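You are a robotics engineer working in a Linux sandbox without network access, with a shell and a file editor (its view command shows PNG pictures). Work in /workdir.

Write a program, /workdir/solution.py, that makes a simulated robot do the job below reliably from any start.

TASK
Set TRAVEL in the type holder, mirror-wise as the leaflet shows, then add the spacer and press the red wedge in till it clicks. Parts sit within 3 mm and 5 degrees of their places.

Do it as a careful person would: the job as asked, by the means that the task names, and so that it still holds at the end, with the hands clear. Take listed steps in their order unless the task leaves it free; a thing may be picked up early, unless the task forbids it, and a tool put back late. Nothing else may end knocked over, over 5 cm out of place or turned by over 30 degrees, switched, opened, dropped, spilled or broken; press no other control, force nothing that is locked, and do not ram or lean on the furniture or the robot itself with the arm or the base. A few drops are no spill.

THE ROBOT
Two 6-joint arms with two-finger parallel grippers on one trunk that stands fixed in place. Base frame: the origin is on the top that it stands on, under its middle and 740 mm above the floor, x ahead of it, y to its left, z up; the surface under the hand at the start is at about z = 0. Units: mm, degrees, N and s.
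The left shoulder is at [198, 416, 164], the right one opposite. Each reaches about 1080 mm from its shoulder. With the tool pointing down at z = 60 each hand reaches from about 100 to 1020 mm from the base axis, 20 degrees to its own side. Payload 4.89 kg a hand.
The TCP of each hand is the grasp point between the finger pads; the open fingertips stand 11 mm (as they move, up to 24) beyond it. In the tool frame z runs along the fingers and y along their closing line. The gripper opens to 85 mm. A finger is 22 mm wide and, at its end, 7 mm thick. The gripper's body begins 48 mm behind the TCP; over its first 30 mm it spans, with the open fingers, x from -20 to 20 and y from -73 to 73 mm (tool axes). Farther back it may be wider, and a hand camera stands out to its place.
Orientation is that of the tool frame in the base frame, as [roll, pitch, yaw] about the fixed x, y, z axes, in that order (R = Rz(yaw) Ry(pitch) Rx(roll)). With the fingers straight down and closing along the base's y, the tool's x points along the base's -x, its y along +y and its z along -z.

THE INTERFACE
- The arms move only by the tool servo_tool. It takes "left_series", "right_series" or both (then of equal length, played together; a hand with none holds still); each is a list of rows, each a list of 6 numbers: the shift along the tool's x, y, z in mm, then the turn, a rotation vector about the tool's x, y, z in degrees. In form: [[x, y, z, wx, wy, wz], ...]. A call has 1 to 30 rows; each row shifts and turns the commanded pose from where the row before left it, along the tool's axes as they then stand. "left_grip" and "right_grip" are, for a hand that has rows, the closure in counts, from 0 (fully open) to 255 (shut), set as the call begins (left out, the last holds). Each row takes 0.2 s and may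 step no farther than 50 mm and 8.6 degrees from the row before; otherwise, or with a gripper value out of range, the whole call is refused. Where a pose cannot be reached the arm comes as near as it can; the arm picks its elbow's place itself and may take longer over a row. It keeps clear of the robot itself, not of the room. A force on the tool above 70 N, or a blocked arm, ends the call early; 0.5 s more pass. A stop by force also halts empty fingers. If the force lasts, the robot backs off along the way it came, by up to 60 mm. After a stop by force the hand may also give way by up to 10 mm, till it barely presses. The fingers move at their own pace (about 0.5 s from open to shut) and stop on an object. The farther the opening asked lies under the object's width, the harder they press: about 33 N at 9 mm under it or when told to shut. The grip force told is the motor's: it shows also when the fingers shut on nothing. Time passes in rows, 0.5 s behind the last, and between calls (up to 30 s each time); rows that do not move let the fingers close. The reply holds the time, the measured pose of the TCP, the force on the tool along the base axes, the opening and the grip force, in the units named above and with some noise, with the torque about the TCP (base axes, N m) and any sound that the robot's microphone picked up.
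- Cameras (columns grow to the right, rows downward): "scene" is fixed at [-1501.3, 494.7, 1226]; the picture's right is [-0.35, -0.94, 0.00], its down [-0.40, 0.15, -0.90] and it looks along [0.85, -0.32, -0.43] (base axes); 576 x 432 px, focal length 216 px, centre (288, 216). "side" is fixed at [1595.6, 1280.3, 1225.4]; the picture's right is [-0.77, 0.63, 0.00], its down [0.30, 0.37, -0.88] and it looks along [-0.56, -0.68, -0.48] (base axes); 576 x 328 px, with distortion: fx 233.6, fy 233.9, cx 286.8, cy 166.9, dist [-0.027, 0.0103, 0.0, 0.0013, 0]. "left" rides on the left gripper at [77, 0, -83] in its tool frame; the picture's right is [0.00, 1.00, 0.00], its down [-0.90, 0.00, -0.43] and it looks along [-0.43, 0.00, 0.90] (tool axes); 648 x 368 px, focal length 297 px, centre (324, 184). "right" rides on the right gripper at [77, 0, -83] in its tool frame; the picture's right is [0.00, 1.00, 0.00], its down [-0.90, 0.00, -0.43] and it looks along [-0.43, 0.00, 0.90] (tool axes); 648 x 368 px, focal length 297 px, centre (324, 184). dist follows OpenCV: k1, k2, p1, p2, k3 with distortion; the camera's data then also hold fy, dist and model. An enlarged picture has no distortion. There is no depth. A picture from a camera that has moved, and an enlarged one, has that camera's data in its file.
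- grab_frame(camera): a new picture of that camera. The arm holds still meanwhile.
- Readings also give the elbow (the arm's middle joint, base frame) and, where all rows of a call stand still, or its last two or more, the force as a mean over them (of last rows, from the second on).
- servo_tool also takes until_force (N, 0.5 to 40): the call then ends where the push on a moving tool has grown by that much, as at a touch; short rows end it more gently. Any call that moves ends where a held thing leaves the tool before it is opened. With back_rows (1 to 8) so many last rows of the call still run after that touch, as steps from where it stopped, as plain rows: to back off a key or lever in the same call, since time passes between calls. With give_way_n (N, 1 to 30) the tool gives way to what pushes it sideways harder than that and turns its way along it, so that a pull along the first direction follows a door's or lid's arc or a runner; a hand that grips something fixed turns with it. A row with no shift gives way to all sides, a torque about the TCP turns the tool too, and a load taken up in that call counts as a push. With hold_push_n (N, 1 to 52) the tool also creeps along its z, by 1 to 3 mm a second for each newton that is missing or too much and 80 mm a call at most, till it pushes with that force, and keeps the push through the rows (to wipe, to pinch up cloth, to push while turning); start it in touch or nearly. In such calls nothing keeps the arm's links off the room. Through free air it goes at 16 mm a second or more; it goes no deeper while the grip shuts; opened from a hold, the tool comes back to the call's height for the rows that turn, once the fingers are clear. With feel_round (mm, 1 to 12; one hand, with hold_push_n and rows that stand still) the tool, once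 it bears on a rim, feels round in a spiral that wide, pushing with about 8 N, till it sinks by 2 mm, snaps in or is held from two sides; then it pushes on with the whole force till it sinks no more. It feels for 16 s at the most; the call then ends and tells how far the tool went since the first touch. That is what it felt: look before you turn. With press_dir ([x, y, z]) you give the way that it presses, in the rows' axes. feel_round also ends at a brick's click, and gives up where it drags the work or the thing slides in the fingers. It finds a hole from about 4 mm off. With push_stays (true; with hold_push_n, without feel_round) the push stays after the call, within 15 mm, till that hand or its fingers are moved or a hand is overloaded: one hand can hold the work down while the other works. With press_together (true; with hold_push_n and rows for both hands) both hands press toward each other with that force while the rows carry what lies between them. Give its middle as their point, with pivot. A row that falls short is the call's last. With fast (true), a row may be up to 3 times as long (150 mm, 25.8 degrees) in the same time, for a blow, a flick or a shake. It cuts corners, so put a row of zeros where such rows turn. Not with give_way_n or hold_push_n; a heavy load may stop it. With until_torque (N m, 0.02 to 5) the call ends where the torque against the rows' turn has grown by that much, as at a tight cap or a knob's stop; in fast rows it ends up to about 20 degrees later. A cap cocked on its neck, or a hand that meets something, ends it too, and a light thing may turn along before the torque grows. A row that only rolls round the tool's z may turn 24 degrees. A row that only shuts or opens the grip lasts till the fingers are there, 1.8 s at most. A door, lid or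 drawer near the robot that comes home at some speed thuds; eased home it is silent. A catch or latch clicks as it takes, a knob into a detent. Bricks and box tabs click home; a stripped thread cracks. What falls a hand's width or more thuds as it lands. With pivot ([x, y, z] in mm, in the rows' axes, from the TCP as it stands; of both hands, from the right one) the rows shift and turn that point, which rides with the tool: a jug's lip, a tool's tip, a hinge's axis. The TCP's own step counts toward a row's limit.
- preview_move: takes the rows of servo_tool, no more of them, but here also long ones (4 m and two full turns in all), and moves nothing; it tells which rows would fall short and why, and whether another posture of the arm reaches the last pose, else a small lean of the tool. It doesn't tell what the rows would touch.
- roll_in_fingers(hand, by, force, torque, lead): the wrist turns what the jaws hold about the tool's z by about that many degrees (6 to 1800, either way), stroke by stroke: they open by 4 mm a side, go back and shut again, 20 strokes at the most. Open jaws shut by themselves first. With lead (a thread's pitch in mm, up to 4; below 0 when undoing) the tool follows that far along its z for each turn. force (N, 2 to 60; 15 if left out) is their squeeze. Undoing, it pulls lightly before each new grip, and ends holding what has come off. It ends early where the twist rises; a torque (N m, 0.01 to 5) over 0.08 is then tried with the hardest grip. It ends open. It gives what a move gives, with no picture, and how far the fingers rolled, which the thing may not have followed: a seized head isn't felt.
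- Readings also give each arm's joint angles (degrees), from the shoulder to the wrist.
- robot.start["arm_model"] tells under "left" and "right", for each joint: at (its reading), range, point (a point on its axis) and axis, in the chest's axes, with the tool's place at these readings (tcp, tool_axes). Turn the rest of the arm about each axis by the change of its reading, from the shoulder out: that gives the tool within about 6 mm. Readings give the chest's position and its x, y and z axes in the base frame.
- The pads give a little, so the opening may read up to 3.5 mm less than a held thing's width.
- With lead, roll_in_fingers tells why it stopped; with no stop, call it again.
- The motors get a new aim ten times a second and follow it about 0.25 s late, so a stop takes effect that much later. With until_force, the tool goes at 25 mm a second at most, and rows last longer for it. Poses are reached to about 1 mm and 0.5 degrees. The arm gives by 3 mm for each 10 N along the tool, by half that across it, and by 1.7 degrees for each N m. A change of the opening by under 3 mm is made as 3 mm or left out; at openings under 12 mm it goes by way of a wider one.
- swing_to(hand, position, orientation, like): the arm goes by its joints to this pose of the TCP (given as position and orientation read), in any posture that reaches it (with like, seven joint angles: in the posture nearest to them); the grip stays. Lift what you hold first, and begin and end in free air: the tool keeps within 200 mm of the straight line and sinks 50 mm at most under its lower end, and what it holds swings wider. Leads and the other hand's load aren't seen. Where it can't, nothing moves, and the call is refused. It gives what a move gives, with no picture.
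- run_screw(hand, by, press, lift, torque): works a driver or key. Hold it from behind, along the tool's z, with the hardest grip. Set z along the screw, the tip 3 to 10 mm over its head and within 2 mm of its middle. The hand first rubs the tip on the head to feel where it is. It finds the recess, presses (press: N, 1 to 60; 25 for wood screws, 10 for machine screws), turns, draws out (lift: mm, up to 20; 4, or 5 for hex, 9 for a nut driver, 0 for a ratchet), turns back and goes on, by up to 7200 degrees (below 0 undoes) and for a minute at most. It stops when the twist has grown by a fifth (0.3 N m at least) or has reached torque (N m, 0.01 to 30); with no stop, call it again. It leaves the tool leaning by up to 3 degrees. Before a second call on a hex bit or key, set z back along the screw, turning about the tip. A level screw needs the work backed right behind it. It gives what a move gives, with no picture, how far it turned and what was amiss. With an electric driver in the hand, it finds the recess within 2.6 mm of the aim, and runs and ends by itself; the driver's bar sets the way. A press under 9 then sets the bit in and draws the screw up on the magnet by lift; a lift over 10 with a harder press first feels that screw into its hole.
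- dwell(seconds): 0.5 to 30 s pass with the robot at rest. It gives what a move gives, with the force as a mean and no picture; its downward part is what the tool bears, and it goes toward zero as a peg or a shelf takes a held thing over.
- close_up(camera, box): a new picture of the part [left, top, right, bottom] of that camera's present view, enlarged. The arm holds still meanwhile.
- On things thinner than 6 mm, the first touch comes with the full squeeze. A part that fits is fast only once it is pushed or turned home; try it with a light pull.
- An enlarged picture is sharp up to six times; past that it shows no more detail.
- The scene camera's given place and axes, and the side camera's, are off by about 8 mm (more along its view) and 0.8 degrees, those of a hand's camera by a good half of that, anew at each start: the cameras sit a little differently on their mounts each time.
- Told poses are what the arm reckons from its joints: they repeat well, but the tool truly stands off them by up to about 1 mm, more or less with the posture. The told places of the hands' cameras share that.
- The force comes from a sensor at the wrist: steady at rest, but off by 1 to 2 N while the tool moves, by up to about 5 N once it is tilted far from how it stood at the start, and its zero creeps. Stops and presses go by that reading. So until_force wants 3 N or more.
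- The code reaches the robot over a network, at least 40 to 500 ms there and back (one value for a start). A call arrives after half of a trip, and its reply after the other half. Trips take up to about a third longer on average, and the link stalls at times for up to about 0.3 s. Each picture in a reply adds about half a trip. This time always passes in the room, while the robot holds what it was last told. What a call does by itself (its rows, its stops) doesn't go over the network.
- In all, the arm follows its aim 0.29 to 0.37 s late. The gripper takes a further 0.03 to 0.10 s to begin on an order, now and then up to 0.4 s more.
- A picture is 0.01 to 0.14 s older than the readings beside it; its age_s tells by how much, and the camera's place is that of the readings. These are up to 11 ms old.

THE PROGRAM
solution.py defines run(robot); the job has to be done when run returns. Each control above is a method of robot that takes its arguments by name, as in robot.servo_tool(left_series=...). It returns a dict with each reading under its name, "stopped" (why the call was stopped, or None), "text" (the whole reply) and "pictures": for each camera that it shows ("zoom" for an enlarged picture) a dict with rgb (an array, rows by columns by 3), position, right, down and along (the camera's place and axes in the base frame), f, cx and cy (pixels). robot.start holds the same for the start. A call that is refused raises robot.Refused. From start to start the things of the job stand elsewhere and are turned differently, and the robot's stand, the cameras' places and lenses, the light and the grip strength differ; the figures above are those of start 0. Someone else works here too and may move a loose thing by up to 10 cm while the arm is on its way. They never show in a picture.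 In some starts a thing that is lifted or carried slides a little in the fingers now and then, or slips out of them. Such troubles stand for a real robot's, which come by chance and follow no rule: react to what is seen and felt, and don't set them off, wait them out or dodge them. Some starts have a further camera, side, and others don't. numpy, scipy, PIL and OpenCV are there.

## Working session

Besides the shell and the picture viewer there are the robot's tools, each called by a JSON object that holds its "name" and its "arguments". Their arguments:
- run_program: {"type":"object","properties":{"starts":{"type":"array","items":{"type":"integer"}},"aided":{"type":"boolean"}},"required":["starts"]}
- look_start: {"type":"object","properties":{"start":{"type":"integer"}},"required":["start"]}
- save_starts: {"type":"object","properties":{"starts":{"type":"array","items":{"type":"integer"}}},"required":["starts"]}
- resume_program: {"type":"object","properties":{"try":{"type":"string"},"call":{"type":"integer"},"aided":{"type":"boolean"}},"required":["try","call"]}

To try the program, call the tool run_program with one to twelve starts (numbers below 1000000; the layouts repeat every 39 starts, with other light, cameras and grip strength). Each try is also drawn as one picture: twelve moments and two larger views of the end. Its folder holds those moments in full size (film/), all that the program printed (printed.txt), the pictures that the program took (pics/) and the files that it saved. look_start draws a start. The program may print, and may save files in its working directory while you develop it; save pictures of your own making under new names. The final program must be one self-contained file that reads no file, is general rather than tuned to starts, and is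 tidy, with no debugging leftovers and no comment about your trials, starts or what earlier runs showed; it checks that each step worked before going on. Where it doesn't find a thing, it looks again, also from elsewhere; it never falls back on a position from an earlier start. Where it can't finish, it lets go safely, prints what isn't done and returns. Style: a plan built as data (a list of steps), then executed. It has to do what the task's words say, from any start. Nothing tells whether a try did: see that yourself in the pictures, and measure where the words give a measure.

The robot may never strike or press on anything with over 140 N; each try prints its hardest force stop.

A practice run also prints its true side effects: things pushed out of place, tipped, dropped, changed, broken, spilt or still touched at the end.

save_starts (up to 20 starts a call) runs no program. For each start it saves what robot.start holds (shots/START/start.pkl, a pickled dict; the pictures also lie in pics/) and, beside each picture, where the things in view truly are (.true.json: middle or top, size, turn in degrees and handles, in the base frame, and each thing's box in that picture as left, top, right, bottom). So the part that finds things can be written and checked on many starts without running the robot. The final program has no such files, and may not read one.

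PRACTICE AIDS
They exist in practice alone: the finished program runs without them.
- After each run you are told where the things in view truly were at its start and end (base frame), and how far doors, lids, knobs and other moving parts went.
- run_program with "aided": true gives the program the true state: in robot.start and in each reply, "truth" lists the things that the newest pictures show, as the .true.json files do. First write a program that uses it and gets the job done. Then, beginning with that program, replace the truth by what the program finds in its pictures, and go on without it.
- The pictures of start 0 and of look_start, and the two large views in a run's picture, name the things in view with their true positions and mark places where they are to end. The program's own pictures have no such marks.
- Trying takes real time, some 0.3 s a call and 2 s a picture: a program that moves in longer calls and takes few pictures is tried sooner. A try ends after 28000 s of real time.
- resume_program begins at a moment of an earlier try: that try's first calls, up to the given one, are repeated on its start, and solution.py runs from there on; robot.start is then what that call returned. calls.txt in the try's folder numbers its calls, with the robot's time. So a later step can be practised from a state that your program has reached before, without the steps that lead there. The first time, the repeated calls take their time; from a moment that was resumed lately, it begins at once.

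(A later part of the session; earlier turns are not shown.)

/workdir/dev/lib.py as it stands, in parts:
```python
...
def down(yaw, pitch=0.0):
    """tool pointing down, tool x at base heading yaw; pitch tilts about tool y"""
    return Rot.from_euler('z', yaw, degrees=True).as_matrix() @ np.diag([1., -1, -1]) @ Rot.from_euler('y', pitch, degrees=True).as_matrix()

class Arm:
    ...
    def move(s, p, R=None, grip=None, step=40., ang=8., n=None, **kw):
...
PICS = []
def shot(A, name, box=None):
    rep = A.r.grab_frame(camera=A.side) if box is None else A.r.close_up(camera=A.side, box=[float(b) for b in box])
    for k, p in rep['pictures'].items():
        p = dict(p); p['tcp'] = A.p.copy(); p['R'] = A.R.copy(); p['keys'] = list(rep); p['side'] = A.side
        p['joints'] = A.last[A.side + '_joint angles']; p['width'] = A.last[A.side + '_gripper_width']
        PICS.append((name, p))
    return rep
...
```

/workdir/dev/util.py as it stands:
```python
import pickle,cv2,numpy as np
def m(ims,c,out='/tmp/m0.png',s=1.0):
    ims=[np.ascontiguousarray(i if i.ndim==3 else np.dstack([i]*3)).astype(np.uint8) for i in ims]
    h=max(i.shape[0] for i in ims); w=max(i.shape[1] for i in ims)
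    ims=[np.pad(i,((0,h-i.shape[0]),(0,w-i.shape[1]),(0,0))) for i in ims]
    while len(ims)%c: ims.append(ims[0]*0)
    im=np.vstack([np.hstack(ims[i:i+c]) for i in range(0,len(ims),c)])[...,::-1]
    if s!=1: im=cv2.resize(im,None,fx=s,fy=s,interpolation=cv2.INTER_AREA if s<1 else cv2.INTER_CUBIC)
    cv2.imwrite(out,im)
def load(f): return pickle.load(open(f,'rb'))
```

View /tmp/m0.png

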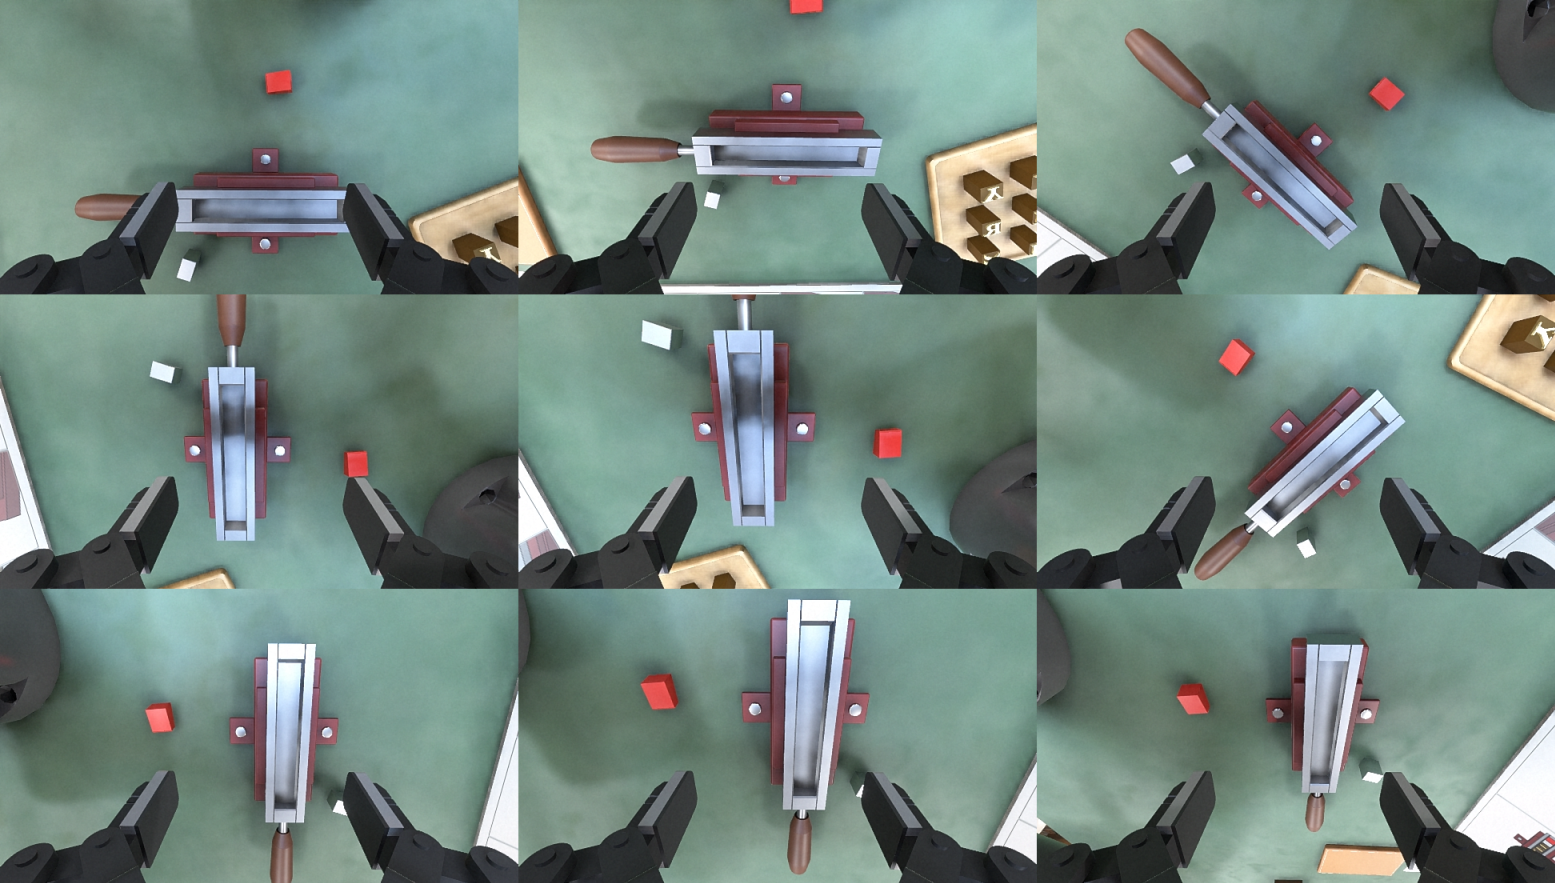

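View /tmp/m1.png

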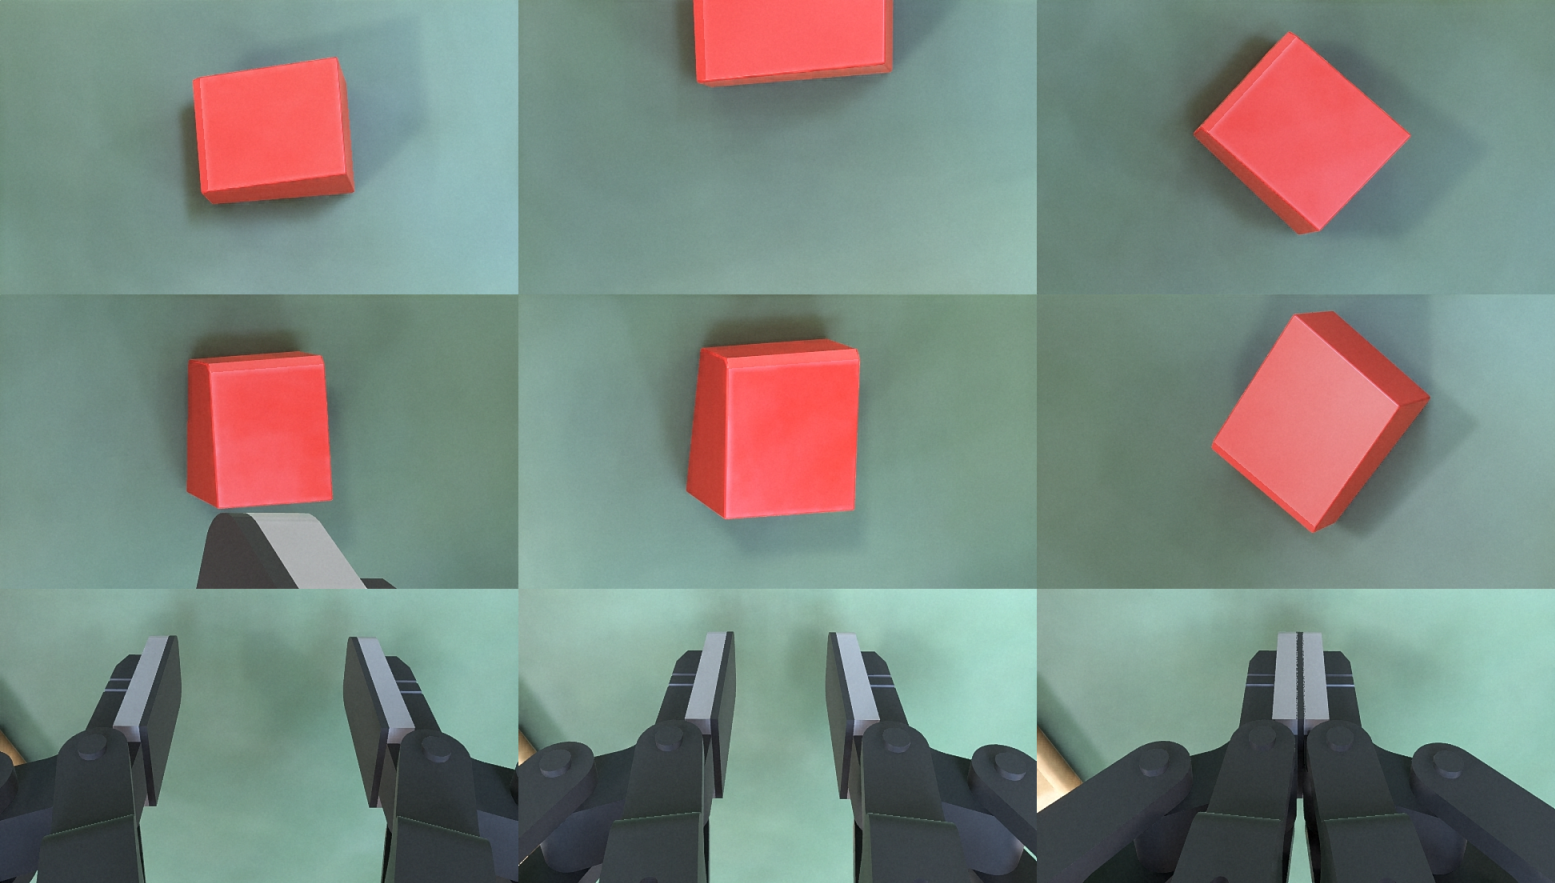

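```bash
cd /workdir/dev; cat > meas.py <<'EOF'
from util import *
from scipy.spatial.transform import Rotation as Rot
from scipy.optimize import least_squares
from scipy.ndimage import map_coordinates, gaussian_filter
def cam(p, c):
    A=np.stack([p['right'],p['down'],p['along']],1)
    return p['position']+A@c[:3], A@Rot.from_rotvec(np.radians(c[3:6])).as_matrix()
def proj(p,c,P):
    o,A=cam(p,c); d=(np.asarray(P,float)-o)@A
    k=1+(c[6] if len(c)>6 else 0)
    return np.stack([p['cx']+k*p['f']*d[...,0]/d[...,2],p['cy']+k*p['f']*d[...,1]/d[...,2]],-1)
def unproj(p,c,uv,z):
    o,A=cam(p,c); uv=np.asarray(uv,float)
    d=np.stack([(uv[...,0]-p['cx'])/p['f'],(uv[...,1]-p['cy'])/p['f'],np.ones(uv.shape[:-1])],-1)@A.T
    return o+d*((z-o[2])/d[...,2])[...,None]
def frame(x,y,z,yaw):
    R=Rot.from_euler('z',yaw,degrees=True).as_matrix()
    return lambda P: np.asarray(P,float)@R.T+[x,y,z]
def find(p,c,segs,rng,n=12):
    """segs (k,2,3) -> obs: seg idx, t, uv, normal"""
    if 'sm' not in p: p['sm']=gaussian_filter(p['rgb'].astype(np.float32),(0.8,0.8,0))
    t=np.linspace(.08,.92,n); out=[]
    for k,(a,b) in enumerate(segs):
        uv=proj(p,c,a+t[:,None]*(b-a)); e=uv[-1]-uv[0]; L=np.linalg.norm(e)
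        if L<5: continue
        e/=L; nn=np.array([-e[1],e[0]])
        r=rng*p['f']/np.linalg.norm((a+b)/2-p['position'])
        s=np.arange(-r-1,r+1.01,.25)
        for i in range(n):
            if not(r+3<uv[i,0]<645-r and r+3<uv[i,1]<365-r): continue
            q=uv[i]+s[:,None,None]*nn+np.arange(-3,3.1,1)[None,:,None]*e
            pr=np.stack([map_coordinates(p['sm'][...,ch],[q[...,1]-.5,q[...,0]-.5],order=1).mean(1) for ch in range(3)],1)
            g=np.linalg.norm(pr[4:]-pr[:-4],axis=1); j=g.argmax()
            if 0<j<len(g)-1 and g[j]>3:
                out.append((k,t[i],*(uv[i]+s[j+2]*nn),*nn))
    return np.array(out).reshape(-1,6)
def resid(p,c,segs,o):
    k=o[:,0].astype(int); P=segs[k,0]+o[:,1:2]*(segs[k,1]-segs[k,0])
    return ((proj(p,c,P)-o[:,2:4])*o[:,4:6]).sum(1)*np.linalg.norm(P-p['position'],axis=1)/p['f']
def draw(p,c,segs,o=None):
    im=p['rgb'].copy()
    for a,b in segs:
        u=(proj(p,c,np.array([a,b]))-.5)*16
        cv2.line(im,tuple(u[0].astype(int)),tuple(u[1].astype(int)),(255,255,0),1,cv2.LINE_AA,4)
    return im
EOF
cat > m1.py <<'EOF'
from meas import *
P=load('../runs/006_start32/pics3.pkl')
H=[p for n,p in P if n=='h']
obs={1:[(692,138),(882,140),(876,176),(696,174)],2:[(1225,105),(1357,226),(1333,248),(1203,133)],3:[(209,367),(255,368),(254,540),(217,540)],4:[(714,330),(773,331),(773,526),(733,526)],5:[(1378,390),(1405,422),(1272,536),(1245,510)],6:[(268,643),(316,644),(304,822),(266,822)],7:[(788,600),(850,601),(826,809),(783,809)],8:[(1307,644),(1363,645),(1336,792),(1303,792)]}
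O={}
for k,v in obs.items():
    uv=np.array(v)/.8-[648*(k%3),368*(k//3)]
    W=unproj(H[k],np.zeros(6),uv,45)
    O[k]=uv[np.argsort((W[:,0]>W[:,0].mean())*2+(W[:,1]>W[:,1].mean()))]
def f(x):
    F=frame(*x[6:10]); l,w=x[10:12]
    C=F([[-l/2,w/2,0],[l/2,w/2,0],[-l/2,-w/2,0],[l/2,-w/2,0]])
    return np.concatenate([(proj(H[k],x[:6],C)-O[k]).ravel() for k in O])
r=least_squares(f,[0,0,0,0,0,0,300,335,40,90,140,32]); print(r.x.round(2),r.fun.std())
EOF
python3 m1.py
```

```text
[-8.8000e-01  9.7000e-01 -4.7600e+00 -6.6000e-01 -3.0000e-02 -7.0000e-01
  3.2043e+02  3.4080e+02  3.6520e+01  9.0330e+01  1.4253e+02  3.1850e+01] 1.346115626060881
```

```bash
cd /workdir/dev; cat > m2.py <<'EOF'
from meas import *
np.set_printoptions(suppress=True,linewidth=150)
P=load('../runs/006_start32/pics3.pkl')
V=[p for n,p in P if n=='hz']
def rect(x0,x1,w,z): 
    c=[[x0,-w,z],[x1,-w,z],[x1,w,z],[x0,w,z]]
    return [[c[i],c[(i+1)%4]] for i in range(4)]
def model(x):
    F=frame(*x[6:10]); l,w=x[10:12]
    return F(np.array(rect(-l/2,l/2,w/2,0)))
x=np.array([-.88,.97,-4.76,-.66,0,-.7,320.4,340.8,36.5,90.3,142.5,31.85])
for rng in (1.5,1,.7,.5):
    O=[find(p,x[:6],model(x),rng,24) for p in V]
    r=least_squares(lambda x:np.concatenate([resid(p,x[:6],model(x),o) for p,o in zip(V,O)]),x,loss='cauchy',f_scale=.15); x=r.x
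    print(x.round(2),np.median(abs(r.fun)),len(r.fun))
pickle.dump(x,open('x32.pkl','wb'))
# per-view offsets
for p,o in zip(V,O):
    rr=least_squares(lambda d:np.r_[resid(p,x[:6],model(x+np.r_[np.zeros(6),d,0,0,0,0]),o),d*.05],[0,0],loss='cauchy',f_scale=.1)
    print(rr.x.round(2),np.median(abs(rr.fun)).round(3),p['joints'])
# rectified views in the holder frame
F=frame(*x[6:10])
def rectify(p,u0,u1,v0,v1,z,res):
    uu,vv=np.meshgrid(np.arange(u0,u1,res),np.arange(v1,v0,-res))
    q=proj(p,x[:6],F(np.stack([uu,vv,uu*0+z],-1))).astype(np.float32)-.5
    im=cv2.remap(p['rgb'],q[...,0],q[...,1],cv2.INTER_CUBIC)
    for u in range(int(np.ceil(u0)),int(u1)):
        c=int(round((u-u0)/res)); cv2.line(im,(c,0),(c,12 if u%5==0 else 5),(255,255,0),1)
        if u%5==0: cv2.putText(im,str(u),(c-10,24),0,.35,(255,255,0))
    for v in range(int(np.ceil(v0)),int(v1)):
        c=int(round((v1-v)/res)); cv2.line(im,(0,c),(12 if v%5==0 else 5,c),(255,255,0),1)
        if v%5==0: cv2.putText(im,str(v),(14,c+3),0,.35,(255,255,0))
    return im
P2=load('../runs/005_start32/pics2.pkl')
ims=[]
for p in (P2[17][1],V[8],V[12],V[2]): ims.append(rectify(p,-74,-46,-18,18,0,.07))
for p in (P2[19][1],V[9],V[15],V[3]): ims.append(rectify(p,46,74,-18,18,0,.07))
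m(ims,4)
EOF
python3 m2.py
```

```text
[ -1.18   3.49  -3.82   0.19   0.05  -0.42 320.45 340.67  36.07  90.01 141.6   32.57] 0.05015048850606189 729
[ -1.18   3.46  -3.75   0.18   0.05  -0.41 320.44 340.67  36.08  90.   141.54  32.55] 0.051568089211814196 725
[ -1.18   3.44  -3.55   0.16   0.05  -0.41 320.4  340.66  36.22  90.   141.28  32.49] 0.050784121534649555 733
[ -1.15   3.33  -3.05   0.09   0.05  -0.41 320.29 340.63  36.61  89.99 140.62  32.35] 0.04921478595234651 750
[-0.01  0.06] 0.046 [-8.4, -13.4, 0.0, 135.2, 97.3, 93.7, -7.9]
[ 0.04 -0.01] 0.043 [-8.4, -13.4, 0.0, 135.2, 97.3, 93.7, -7.9]
[ 0.05 -0.02] 0.014 [-11.5, -31.7, 0.0, 148.0, 116.4, 90.1, -11.2]
[0.03 0.03] 0.028 [-11.5, -31.7, 0.0, 148.0, 116.4, 90.1, -11.2]
[-0.01  0.03] 0.012 [-17.8, -29.9, 0.0, 145.3, 106.4, 85.3, 27.0]
[-0.   -0.02] 0.016 [-17.8, -29.9, 0.0, 145.3, 106.4, 85.3, 27.0]
[ 0.12 -0.01] 0.052 [-23.5, -38.0, 0.0, 149.5, 107.4, 80.6, 66.0]
[0.12 0.07] 0.031 [-23.5, -38.0, 0.0, 149.5, 107.4, 80.6, 66.0]
[-0.08 -0.02] 0.031 [-14.5, -32.6, 0.0, 151.4, 118.8, 90.1, 75.3]
[-0.11 -0.1 ] 0.039 [-14.5, -32.6, 0.0, 151.4, 118.8, 90.1, 75.3]
[-0.01 -0.02] 0.022 [-3.7, -25.4, 0.0, 144.3, 112.4, 98.0, -48.3]
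[-0.04  0.04] 0.022 [-3.7, -25.4, 0.0, 144.3, 112.4, 98.0, -48.3]
[ 0.24 -0.08] 0.04 [-2.1, -29.7, 0.0, 147.9, 118.5, 99.6, -92.3]
[0.2  0.01] 0.039 [-2.1, -29.7, 0.0, 147.9, 118.5, 99.6, -92.3]
[-0.01  0.21] 0.044 [-9.4, -30.9, 0.0, 151.0, 120.4, 90.2, -99.3]
[-0.05  0.01] 0.007 [-9.4, -30.9, 0.0, 151.0, 120.4, 90.2, -99.3]
[-0.38  0.05] 0.032 [-35.4, -38.7, 0.0, 149.1, 101.2, 77.9, -126.4]
[-0.33 -0.08] 0.018 [-35.4, -38.7, 0.0, 149.1, 101.2, 77.9, -126.4]
```

View /tmp/m0.png

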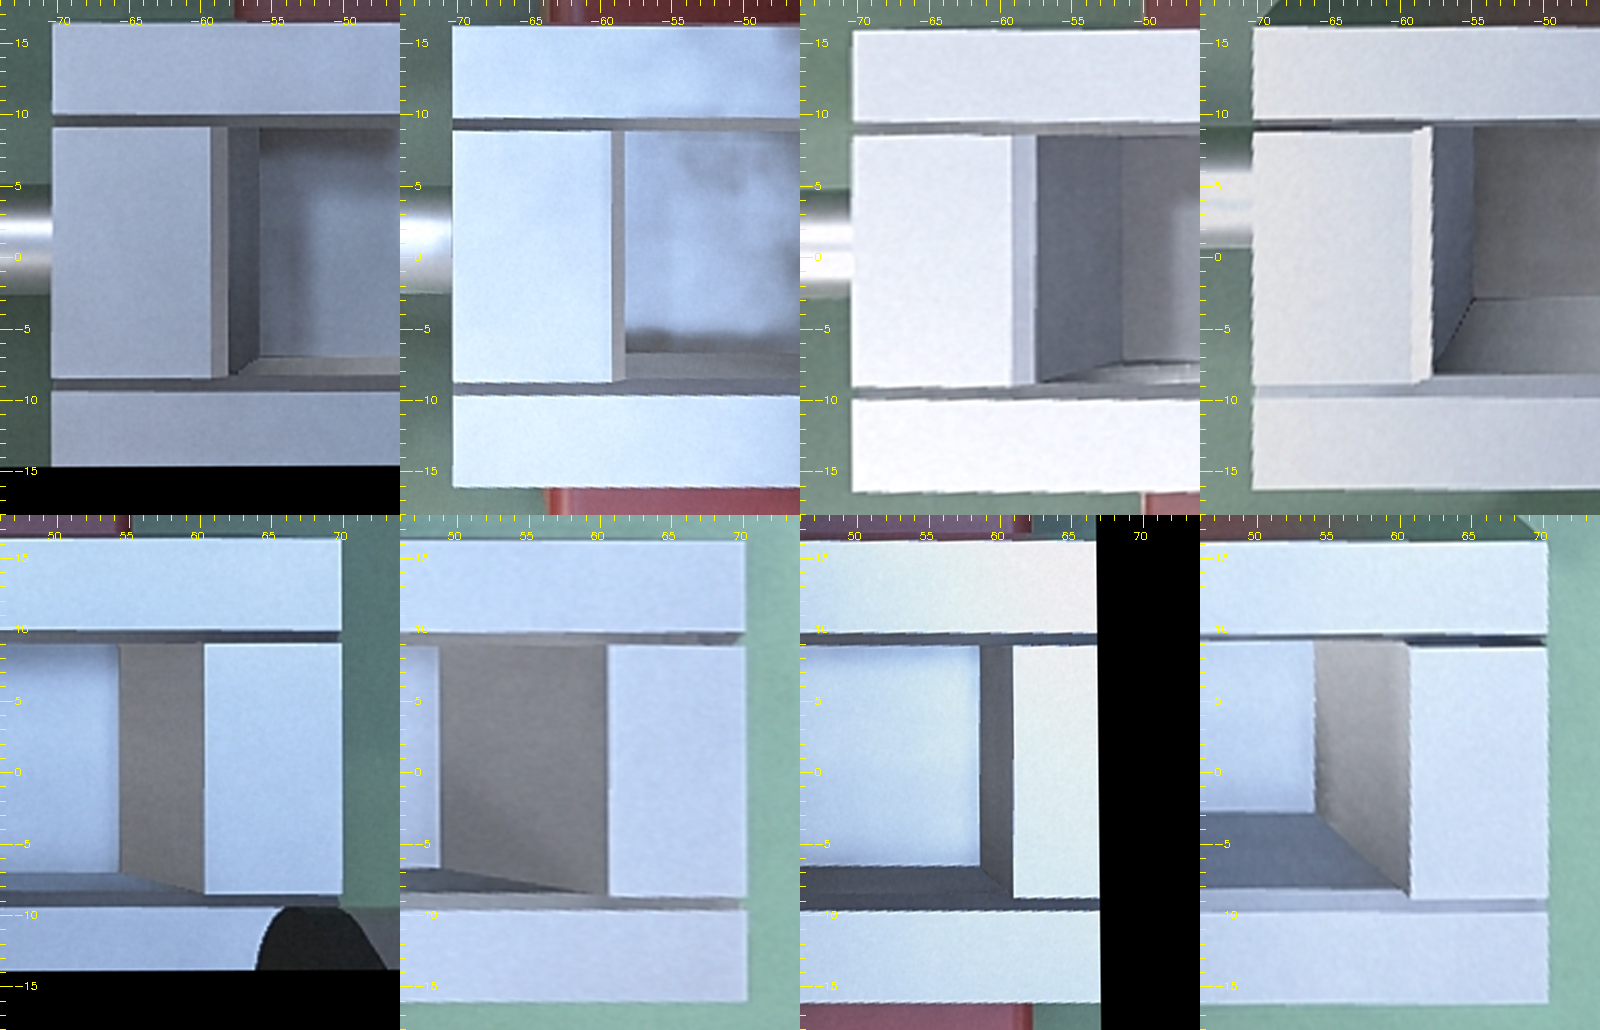

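```bash
cd /workdir/dev; cat > m3.py <<'EOF'
from meas import *
np.set_printoptions(suppress=True,linewidth=150)
P=load('../runs/006_start32/pics3.pkl'); P2=load('../runs/005_start32/pics2.pkl')
V=[p for n,p in P+P2 if n=='hz']+[p for n,p in P2 if n in('h3','h2','c')]+[p for n,p in load('../runs/004_start32/pics1.pkl') if n in('a','leaf')]
W=[p for n,p in P+P2 if n=='w']; S=[p for n,p in P+P2 if n=='sp']
def rect(x0,x1,w,z): 
    c=[[x0,-w,z],[x1,-w,z],[x1,w,z],[x0,w,z]]
    return [[c[i],c[(i+1)%4]] for i in range(4)]
def model(x):
    F=frame(*x[6:10]); l,w=x[10:12]
    return F(np.array(rect(-l/2,l/2,w/2,0)))
def spacer(x):
    return frame(*x[12:16])(np.array(rect(-x[16]/2,x[16]/2,x[17]/2,0)))
x=np.r_[load('x32.pkl'),375,273,20.5,73,12,17]
for rng in (1.5,1,1,.7,.5,.5):
    O=[find(p,x[:6],model(x),rng,24) for p in V]; OS=[find(p,x[:6],spacer(x),rng,10) for p in S]
    r=least_squares(lambda x:np.concatenate([resid(p,x[:6],model(x),o) for p,o in zip(V,O)]+[resid(p,x[:6],spacer(x),o) for p,o in zip(S,OS)]),x,loss='soft_l1',f_scale=.3,x_scale='jac'); x=r.x
    print(x.round(2),np.median(abs(r.fun)),len(r.fun))
pickle.dump(x,open('x32b.pkl','wb'))
c=x[:6]
# triangulate floor edges etc
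F=frame(*x[6:10])
def fitline(name,fn,y,views,rngs=(1,.6,.4)):
    y=np.array(y,float)
    for rng in rngs:
        O=[find(p,c,fn(y),rng,10) for p in views]
        r=least_squares(lambda y:np.concatenate([resid(p,c,fn(y),o) for p,o in zip(views,O)]),y,loss='cauchy',f_scale=.15); y=r.x
    print(name,y.round(2),np.median(abs(r.fun)).round(3),len(r.fun)); return y
Z=V[:25]
cross=lambda y:F([[[y[0],-6,y[1]],[y[0],6,y[1]]]])
fitline('far top',cross,[60.5,0],Z)
fitline('near top',cross,[-59.2,0],Z,(.5,.3))
for d in (-9,-10,-11,-12,-13,-14): fitline('far floor %d'%d,cross,[60.5+d*.23,d],Z,(.7,.4))
fitline('wall top inner',lambda y:F([[[-50,y[0],y[1]],[50,y[0],y[1]]],[[-50,-y[0],y[1]],[50,-y[0],y[1]]]]),[9.7,0],Z,(.4,.3))
fitline('end block width',lambda y:F([[[-69,y[0],y[1]],[-61,y[0],y[1]]],[[-69,-y[0],y[1]],[-61,-y[0],y[1]]],[[69,y[0],y[1]],[62,y[0],y[1]]],[[69,-y[0],y[1]],[62,-y[0],y[1]]]]),[8.8,0],Z,(.4,.3))
# side view of wedge
def plane(p,o,e1,e2,a0,a1,b0,b1,res):
    uu,vv=np.meshgrid(np.arange(a0,a1,res),np.arange(b1,b0,-res))
    q=proj(p,c,np.array(o)+uu[...,None]*np.array(e1)+vv[...,None]*np.array(e2)).astype(np.float32)-.5
    im=cv2.remap(p['rgb'],q[...,0],q[...,1],cv2.INTER_CUBIC)
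    for u in range(int(np.ceil(a0)),int(a1)):
        k=int(round((u-a0)/res)); cv2.line(im,(k,0),(k,12 if u%5==0 else 5),(255,255,0),1)
        if u%5==0: cv2.putText(im,str(u),(k-10,24),0,.35,(255,255,0))
    for v in range(int(np.ceil(b0)),int(b1)):
        k=int(round((b1-v)/res)); cv2.line(im,(0,k),(12 if v%5==0 else 5,k),(255,255,0),1)
        if v%5==0: cv2.putText(im,str(v),(14,k+3),0,.35,(255,255,0))
    return im
# wedge: convex silhouette fit, free side profile
def redmask(p):
    a=p['rgb'].astype(float); return a[...,0]-a[...,1]
def hull_support(p):
    M=(redmask(p)>25).astype(np.uint8)
    n,l,st,_=cv2.connectedComponentsWithStats(M); k=1+st[1:,4].argmax()
    if st[k,0]==0 or st[k,1]==0 or st[k,0]+st[k,2]==648 or st[k,1]+st[k,3]==368: return None
    ys,xs=np.nonzero(l==k); return np.stack([xs,ys],1)+.5
D=np.stack([np.cos(np.arange(48)*np.pi/24),np.sin(np.arange(48)*np.pi/24)])
Sx=[(p,(h@D).max(0)+.3) for p in W for h in [hull_support(p)] if h is not None]
def wedge(y):
    pr=np.r_[0,y[4:]].reshape(-1,2)
    return frame(y[0],y[1],0,y[2])([[a,s*y[3]/2,b] for a,b in pr for s in(-1,1)])
y=[213,363,-85,17, 0, 22,0, 19,13, 18,14, -1,8.5]
r=least_squares(lambda y:np.concatenate([((proj(p,c,wedge(y))@D).max(0)-s) for p,s in Sx]),y,loss='soft_l1')
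print(len(Sx),r.x.round(2),np.abs(r.fun).mean())
m([draw(p,c,[(a,b) for a in wedge(r.x) for b in wedge(r.x)]) for p,s in Sx][:9],3,s=.8)
EOF
python3 m3.py
```

```text
[ -1.19   4.02  -2.41   0.23   0.08  -0.48 320.18 340.66  37.09  90.09 139.71  32.14 375.15 273.9   20.15  72.72  11.96  16.9 ] 0.09879956220593654 1748
[ -1.19   4.03  -2.37   0.23   0.08  -0.48 320.18 340.66  37.09  90.09 139.67  32.13 375.15 273.92  20.14  72.7   11.97  16.9 ] 0.1015497501267173 1778
[ -1.19   4.04  -2.37   0.23   0.08  -0.48 320.18 340.66  37.1   90.09 139.66  32.13 375.14 273.93  20.15  72.71  11.97  16.89] 0.10078478512732984 1779
[ -1.17   4.04  -2.36   0.23   0.07  -0.48 320.18 340.66  37.1   90.09 139.67  32.13 375.14 273.93  20.15  72.72  11.96  16.9 ] 0.09975102975264888 1792
[ -1.19   4.05  -2.38   0.23   0.08  -0.48 320.18 340.66  37.12  90.09 139.67  32.12 375.15 273.93  20.16  72.73  11.96  16.9 ] 0.09879996916489799 1788
[ -1.2    4.04  -2.39   0.23   0.08  -0.48 320.18 340.66  37.13  90.09 139.67  32.12 375.15 273.92  20.17  72.74  11.96  16.9 ] 0.09031613421529011 1787
far top [60.27 -0.07] 0.067 100
near top [-58.82  -0.17] 0.085 138
far floor -9 [57.67 -8.04] 0.194 40
far floor -10 [ 57.82 -11.09] 0.067 98
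far floor -11 [ 57.82 -11.08] 0.072 99
far floor -12 [ 57.82 -11.09] 0.059 99
far floor -13 [ 57.83 -11.41] 0.086 52
far floor -14 [ 57.84 -13.88] 0.078 45
wall top inner [9.66 0.16] 0.086 249
end block width [8.75 0.12] 0.096 436
10 [212.35 364.49 -85.15  16.91   0.1   22.06  -0.14  23.83   7.9   14.58  12.02   3.    13.06] 0.8571737248897288
```

```bash
cd /workdir; cat > dev/explore4.py <<'EOF'
def run(robot):
    L = Arm(robot, 'left'); Rr = Arm(robot, 'right')
    truth = {}
    def note(rep):
        for t in rep.get('truth') or []: truth[t['name']] = t
    note(robot.start)
    Rr.move([*Rr.p[:2], 400]); L.move([*L.p[:2], 400])
    Rr.move([380, 0, 400], down(180, 25.6))
    L.move([380, 450, 400], down(180, 25.6))
    note(shot(L, 'L'))
    for b in ([108, 46, 324, 168.7], [324, 46, 540, 168.7], [108, 140, 324, 262.7], [324, 140, 540, 262.7]): note(shot(L, 'Lz', b))
    note(shot(Rr, 'R'))
    note(shot(Rr, 'Rz', [300, 46, 624, 230]))
    pickle.dump((PICS, truth), open('survey.pkl', 'wb'))
EOF
cat dev/lib.py dev/explore4.py > solution.py
```

```text
(no output)
```

{"name": "run_program", "arguments": {"starts": [0,1,2], "aided": true}}

```text
start 0: the program ran to its end; ended at 8 s after 11 calls; force stops 0; side effects: none; picture: runs/007_start0/film.png
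truly, at the start (base frame, mm): brass letter t type middle [277.0, 689.0, 17.0], turned -72.0 degrees; brass letter r type middle [356.0, 582.0, 17.0], turned 108.0 degrees; brass letter a type middle [359.0, 715.0, 17.0], turned 108.0 degrees; brass letter v type middle [289.0, 649.0, 17.0], turned -72.0 degrees; brass letter e type middle [371.0, 675.0, 17.0], turned -72.0 degrees; brass letter l type middle [318.0, 702.0, 17.0], turned 18.0 degrees; steel spacer middle [364.0, 285.0, 10.0], turned -24.0 degrees; wooden palm middle [420.0, -163.0, 57.0], turned -90.0 degrees; passport cover middle [410.0, 85.0, 5.0], turned -94.0 degrees; foil order slip middle [535.0, 80.0, 0.0], turned -96.0 degrees; palm block middle [420.0, -168.0, 15.0], turned -90.0 degrees; finger block middle [285.0, -135.0, 10.0], turned -90.0 degrees; brass letter n type middle [330.0, 662.0, 17.0], turned -72.0 degrees
truly, at the end (base frame, mm): brass letter t type middle [277.0, 689.0, 17.0], turned -72.0 degrees; brass letter r type middle [356.0, 582.0, 17.0], turned 108.0 degrees; brass letter a type middle [359.0, 715.0, 17.0], turned 108.0 degrees; brass letter v type middle [289.0, 649.0, 17.0], turned -72.0 degrees; brass letter e type middle [371.0, 675.0, 17.0], turned -72.0 degrees; brass letter l type middle [318.0, 702.0, 17.0], turned 18.0 degrees; steel spacer middle [364.0, 285.0, 10.0], turned -24.0 degrees; red locking wedge middle [198.0, 204.0, 4.0], turned -65.0 degrees; wooden thumb middle [285.0, -39.0, 44.0], turned -90.0 degrees; foil stamp leaflet middle [580.0, 458.0, 133.0], turned -93.0 degrees; medium wooden finger middle [285.0, -89.0, 50.0], turned -90.0 degrees; wooden palm middle [420.0, -163.0, 57.0], turned -90.0 degrees; short wooden finger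 middle [285.0, -135.0, 42.0], turned -90.0 degrees; long wooden finger middle [285.0, -181.0, 56.0], turned -90.0 degrees; passport cover middle [410.0, 85.0, 5.0], turned -94.0 degrees; brass letter y type middle [315.0, 569.0, 17.0], turned -72.0 degrees
move [474.9  13.  400. ] -> [474.4  12.8 400.1] [180.0, 0.2, -179.9] None []
move [206.9 921.5 400. ] -> [206.8 921.2 400.5] [-180.0, 0.0, -179.9] None []
move [380   0 400] -> [3.806e+02 4.000e-01 4.003e+02] [-180.0, -25.4, -179.9] None []
move [380 450 400] -> [379.2 449.5 400.3] [179.8, -25.6, -179.9] None []

start 1: the program ran to its end; ended at 12 s after 11 calls; force stops 0; side effects: none; picture: runs/007_start1/film.png
truly, at the start (base frame, mm): brass letter t type middle [357.0, 439.0, 17.0], turned -106.0 degrees; brass letter r type middle [364.0, 306.0, 17.0], turned 74.0 degrees; brass letter a type middle [440.0, 415.0, 17.0], turned 74.0 degrees; brass letter v type middle [346.0, 399.0, 17.0], turned -106.0 degrees; brass letter e type middle [428.0, 375.0, 17.0], turned -106.0 degrees; brass letter l type middle [398.0, 427.0, 17.0], turned -16.0 degrees; brass letter n type middle [387.0, 387.0, 17.0], turned -106.0 degrees; type case middle [381.0, 367.0, 6.0], turned -106.0 degrees; brass letter f type middle [417.0, 335.0, 17.0], turned -106.0 degrees; brass letter p type middle [375.0, 347.0, 17.0], turned -106.0 degrees; brass letter w type middle [334.0, 358.0, 17.0], turned 74.0 degrees; brass letter k type middle [405.0, 294.0, 17.0], turned -16.0 degrees; brass letter y type middle [323.0, 318.0, 17.0], turned -106.0 degrees
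truly, at the end (base frame, mm): brass letter t type middle [357.0, 439.0, 17.0], turned -106.0 degrees; brass letter r type middle [364.0, 306.0, 17.0], turned 74.0 degrees; brass letter a type middle [440.0, 415.0, 17.0], turned 74.0 degrees; brass letter v type middle [346.0, 399.0, 17.0], turned -106.0 degrees; brass letter e type middle [428.0, 375.0, 17.0], turned -106.0 degrees; brass letter l type middle [398.0, 427.0, 17.0], turned -16.0 degrees; steel spacer middle [97.0, 85.0, 10.0], turned -71.0 degrees; red locking wedge middle [168.0, 180.0, 4.0], turned 29.0 degrees; foil stamp leaflet middle [461.0, 89.0, 133.0], turned -137.0 degrees; brass letter n type middle [387.0, 387.0, 17.0], turned -106.0 degrees; brass letter w type middle [334.0, 358.0, 17.0], turned 74.0 degrees; brass letter p type middle [375.0, 347.0, 17.0], turned -106.0 degrees; brass letter f type middle [417.0, 335.0, 17.0], turned -106.0 degrees; type case middle [381.0, 367.0, 6.0], turned -106.0 degrees; brass letter y type middle [323.0, 318.0, 17.0], turned -106.0 degrees; brass letter k type middle [405.0, 294.0, 17.0], turned -16.0 degrees
move [ 653.2 -281.7  400. ] -> [ 652.8 -281.3  400.9] [-179.9, 0.1, -180.0] None []
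move [466.5 578.2 400. ] -> [465.8 577.3 400.4] [179.9, 0.1, 180.0] None []
move [380   0 400] -> [379.6  -0.7 399.6] [-179.7, -25.7, -179.8] None []
move [380 450 400] -> [380.8 450.9 400.7] [179.7, -25.2, 179.9] None []

start 2: the program ran to its end; ended at 12 s after 11 calls; force stops 0; side effects: none; picture: runs/007_start2/film.png
truly, at the start (base frame, mm): brass letter t type middle [263.0, 558.0, 17.0], turned -84.0 degrees; brass letter r type middle [319.0, 437.0, 17.0], turned 96.0 degrees; brass letter a type middle [348.0, 567.0, 17.0], turned 96.0 degrees; brass letter v type middle [267.0, 516.0, 17.0], turned -84.0 degrees; brass letter e type middle [353.0, 525.0, 17.0], turned -84.0 degrees; brass letter l type middle [305.0, 562.0, 17.0], turned 6.0 degrees; passport cover middle [410.0, -15.0, 5.0], turned -94.0 degrees; foil order slip middle [535.0, -20.0, 0.0], turned -96.0 degrees; wooden palm middle [420.0, -263.0, 57.0], turned -90.0 degrees; palm block middle [420.0, -268.0, 15.0], turned -90.0 degrees; foil stamp leaflet middle [527.0, 393.0, 133.0], turned -89.0 degrees; finger block middle [285.0, -235.0, 10.0], turned -90.0 degrees
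truly, at the end (base frame, mm): brass letter t type middle [263.0, 558.0, 17.0], turned -84.0 degrees; brass letter r type middle [319.0, 437.0, 17.0], turned 96.0 degrees; brass letter a type middle [348.0, 567.0, 17.0], turned 96.0 degrees; brass letter v type middle [267.0, 516.0, 17.0], turned -84.0 degrees; brass letter e type middle [353.0, 525.0, 17.0], turned -84.0 degrees; brass letter l type middle [305.0, 562.0, 17.0], turned 6.0 degrees; steel spacer middle [216.0, 238.0, 10.0], turned -114.0 degrees; red locking wedge middle [143.0, 201.0, 4.0], turned 156.0 degrees; foil stamp leaflet middle [527.0, 393.0, 133.0], turned -89.0 degrees; brass letter k type middle [362.0, 442.0, 17.0], turned 6.0 degrees; brass letter f type middle [357.0, 483.0, 17.0], turned -84.0 degrees; brass letter p type middle [315.0, 479.0, 17.0], turned -84.0 degrees; brass letter n type middle [310.0, 520.0, 17.0], turned -84.0 degrees; wooden thumb middle [285.0, -139.0, 44.0], turned -90.0 degrees; brass letter y type middle [276.0, 432.0, 17.0], turned -84.0 degrees; passport cover middle [410.0, -15.0, 5.0], turned -94.0 degrees
move [473.7  36.2 400. ] -> [473.8  36.3 399.7] [-180.0, 0.1, 180.0] None []
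move [206.7 925.  400. ] -> [206.7 925.  400. ] [179.9, 0.0, -180.0] None []
move [380   0 400] -> [380.3   0.  401. ] [-180.0, -25.4, 180.0] None []
move [380 450 400] -> [379.5 450.6 401.1] [179.6, -25.6, -179.9] None []
```

```bash
cd /workdir/dev; python3 -c "
from util import *
import glob
ims=[]
for f in sorted(glob.glob('../runs/*/survey.pkl')):
    P,t=load(f); ims+=[p['rgb'] for n,p in P if n in ('L','R','Rz')]
m(ims,3,s=.8)
"
```

```text
(no output)
```

View /tmp/m0.png

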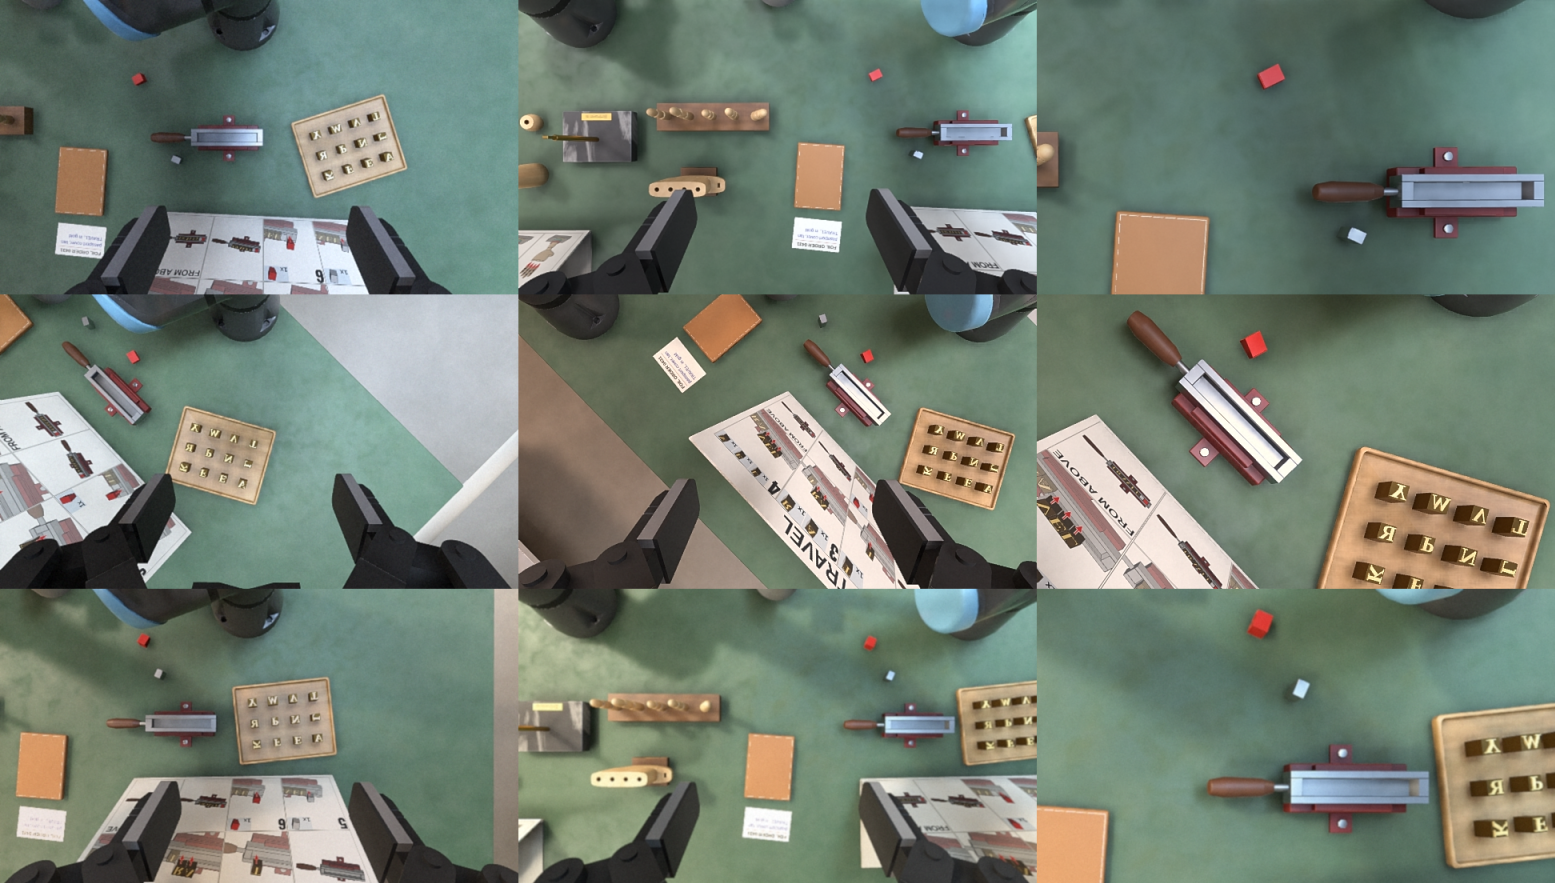

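```bash
cd /workdir; python3 -c "
import pickle
print({(tuple(pickle.load(open(f'shots/{s}/start.pkl','rb'))['arm_model'][a]['point'][0])) for s in range(40) for a in ('left','right')})"
sed -i "s/^        print('move'.*/        if rep['stopped'] or np.linalg.norm(s.p - p) > 2: print('move', np.round(p, 1), '->', s.p, rep['stopped'])/" dev/lib.py
cat dev/lib.py dev/explore4.py > solution.py
```

```text
{(60.0, -420.0, 0.0), (60.0, 420.0, 0.0)}
```

{"name": "run_program", "arguments": {"starts": [23,24,27], "aided": true}}

```text
start 23: the program ran to its end; ended at 8 s after 11 calls; force stops 0; side effects: none; picture: runs/008_start23/film.png
truly, at the start (base frame, mm): brass letter r type middle [184.0, 546.0, 17.0], turned 92.0 degrees; brass letter a type middle [223.0, 674.0, 17.0], turned 92.0 degrees; brass letter e type middle [224.0, 632.0, 17.0], turned -88.0 degrees; red locking wedge middle [114.0, 246.0, 4.0], turned 8.0 degrees; foil order slip middle [485.0, 80.0, 0.0], turned -96.0 degrees; passport cover middle [360.0, 85.0, 5.0], turned -94.0 degrees; wooden palm middle [370.0, -163.0, 57.0], turned -90.0 degrees; wooden thumb middle [235.0, -39.0, 44.0], turned -90.0 degrees; brass letter f type middle [225.0, 590.0, 17.0], turned -88.0 degrees; medium wooden finger middle [235.0, -89.0, 50.0], turned -90.0 degrees; palm block middle [370.0, -168.0, 15.0], turned -90.0 degrees; type case middle [182.0, 609.0, 6.0], turned -88.0 degrees; brass letter k type middle [227.0, 548.0, 17.0], turned 2.0 degrees; short wooden finger middle [235.0, -135.0, 42.0], turned -90.0 degrees; long wooden finger middle [235.0, -181.0, 56.0], turned -90.0 degrees; finger block middle [235.0, -135.0, 10.0], turned -90.0 degrees
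truly, at the end (base frame, mm): brass letter t type middle [137.0, 671.0, 17.0], turned -88.0 degrees; brass letter r type middle [184.0, 546.0, 17.0], turned 92.0 degrees; brass letter a type middle [223.0, 674.0, 17.0], turned 92.0 degrees; brass letter v type middle [138.0, 629.0, 17.0], turned -88.0 degrees; brass letter e type middle [224.0, 632.0, 17.0], turned -88.0 degrees; brass letter l type middle [180.0, 672.0, 17.0], turned 2.0 degrees; steel spacer middle [273.0, 224.0, 10.0], turned 57.0 degrees; red locking wedge middle [114.0, 246.0, 4.0], turned 8.0 degrees; foil stamp leaflet middle [557.0, 425.0, 133.0], turned -88.0 degrees; wooden palm middle [370.0, -163.0, 57.0], turned -90.0 degrees; wooden thumb middle [235.0, -39.0, 44.0], turned -90.0 degrees; medium wooden finger middle [235.0, -89.0, 50.0], turned -90.0 degrees; passport cover middle [360.0, 85.0, 5.0], turned -94.0 degrees; short wooden finger middle [235.0, -135.0, 42.0], turned -90.0 degrees; long wooden finger middle [235.0, -181.0, 56.0], turned -90.0 degrees; foil order slip middle [485.0, 80.0, 0.0], turned -96.0 degrees

start 24: the program ran to its end; ended at 11 s after 11 calls; force stops 0; side effects: none; picture: runs/008_start24/film.png
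truly, at the start (base frame, mm): brass letter r type middle [214.0, 588.0, 17.0], turned 98.0 degrees; brass letter a type middle [239.0, 718.0, 17.0], turned 98.0 degrees; brass letter e type middle [245.0, 677.0, 17.0], turned -82.0 degrees; red locking wedge middle [163.0, 127.0, 4.0], turned -81.0 degrees; foil order slip middle [435.0, 130.0, 0.0], turned -96.0 degrees; wooden palm middle [320.0, -113.0, 57.0], turned -90.0 degrees; passport cover middle [310.0, 135.0, 5.0], turned -94.0 degrees; palm block middle [320.0, -118.0, 15.0], turned -90.0 degrees; wooden thumb middle [185.0, 11.0, 44.0], turned -90.0 degrees; medium wooden finger middle [185.0, -39.0, 50.0], turned -90.0 degrees; short wooden finger middle [185.0, -85.0, 42.0], turned -90.0 degrees; long wooden finger middle [185.0, -131.0, 56.0], turned -90.0 degrees; finger block middle [185.0, -85.0, 10.0], turned -90.0 degrees; medium wooden finger middle [185.0, -177.0, 50.0], turned -90.0 degrees; brass letter f type middle [251.0, 635.0, 17.0], turned -82.0 degrees
truly, at the end (base frame, mm): brass letter t type middle [154.0, 706.0, 17.0], turned -82.0 degrees; brass letter r type middle [214.0, 588.0, 17.0], turned 98.0 degrees; brass letter a type middle [239.0, 718.0, 17.0], turned 98.0 degrees; brass letter v type middle [160.0, 665.0, 17.0], turned -82.0 degrees; brass letter e type middle [245.0, 677.0, 17.0], turned -82.0 degrees; brass letter l type middle [197.0, 712.0, 17.0], turned 8.0 degrees; steel spacer middle [326.0, 224.0, 10.0], turned -60.0 degrees; red locking wedge middle [163.0, 127.0, 4.0], turned -81.0 degrees; foil stamp leaflet middle [453.0, 529.0, 133.0], turned -79.0 degrees; wooden palm middle [320.0, -113.0, 57.0], turned -90.0 degrees; medium wooden finger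 middle [185.0, -39.0, 50.0], turned -90.0 degrees; wooden thumb middle [185.0, 11.0, 44.0], turned -90.0 degrees; palm block middle [320.0, -118.0, 15.0], turned -90.0 degrees; short wooden finger middle [185.0, -85.0, 42.0], turned -90.0 degrees; long wooden finger middle [185.0, -131.0, 56.0], turned -90.0 degrees; foil order slip middle [435.0, 130.0, 0.0], turned -96.0 degrees

start 27: the program ran to its end; ended at 11 s after 11 calls; force stops 0; side effects: none; picture: runs/008_start27/film.png
truly, at the start (base frame, mm): brass letter a type middle [244.0, 767.0, 17.0], turned 91.0 degrees; brass letter e type middle [245.0, 725.0, 17.0], turned -89.0 degrees; wooden palm middle [370.0, -113.0, 57.0], turned -90.0 degrees; foil order slip middle [485.0, 130.0, 0.0], turned -96.0 degrees; palm block middle [370.0, -118.0, 15.0], turned -90.0 degrees; passport cover middle [360.0, 135.0, 5.0], turned -94.0 degrees; medium wooden finger middle [235.0, -39.0, 50.0], turned -90.0 degrees; wooden thumb middle [235.0, 11.0, 44.0], turned -90.0 degrees; brass letter f type middle [246.0, 683.0, 17.0], turned -89.0 degrees; short wooden finger middle [235.0, -85.0, 42.0], turned -90.0 degrees; long wooden finger middle [235.0, -131.0, 56.0], turned -90.0 degrees; type case middle [202.0, 703.0, 6.0], turned -89.0 degrees; brass letter k type middle [247.0, 641.0, 17.0], turned 1.0 degrees; finger block middle [235.0, -85.0, 10.0], turned -90.0 degrees; medium wooden finger middle [235.0, -177.0, 50.0], turned -90.0 degrees; brass letter w type middle [160.0, 681.0, 17.0], turned 91.0 degrees
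truly, at the end (base frame, mm): brass letter t type middle [158.0, 765.0, 17.0], turned -89.0 degrees; brass letter r type middle [204.0, 640.0, 17.0], turned 91.0 degrees; brass letter a type middle [244.0, 767.0, 17.0], turned 91.0 degrees; brass letter v type middle [159.0, 723.0, 17.0], turned -89.0 degrees; brass letter e type middle [245.0, 725.0, 17.0], turned -89.0 degrees; brass letter l type middle [201.0, 766.0, 17.0], turned 1.0 degrees; steel spacer middle [209.0, 382.0, 10.0], turned -103.0 degrees; red locking wedge middle [339.0, 442.0, 4.0], turned -178.0 degrees; foil stamp leaflet middle [504.0, 438.0, 133.0], turned -91.0 degrees; wooden palm middle [370.0, -113.0, 57.0], turned -90.0 degrees; medium wooden finger middle [235.0, -39.0, 50.0], turned -90.0 degrees; wooden thumb middle [235.0, 11.0, 44.0], turned -90.0 degrees; short wooden finger middle [235.0, -85.0, 42.0], turned -90.0 degrees; long wooden finger middle [235.0, -131.0, 56.0], turned -90.0 degrees; palm block middle [370.0, -118.0, 15.0], turned -90.0 degrees; medium wooden finger middle [235.0, -177.0, 50.0], turned -90.0 degrees
```

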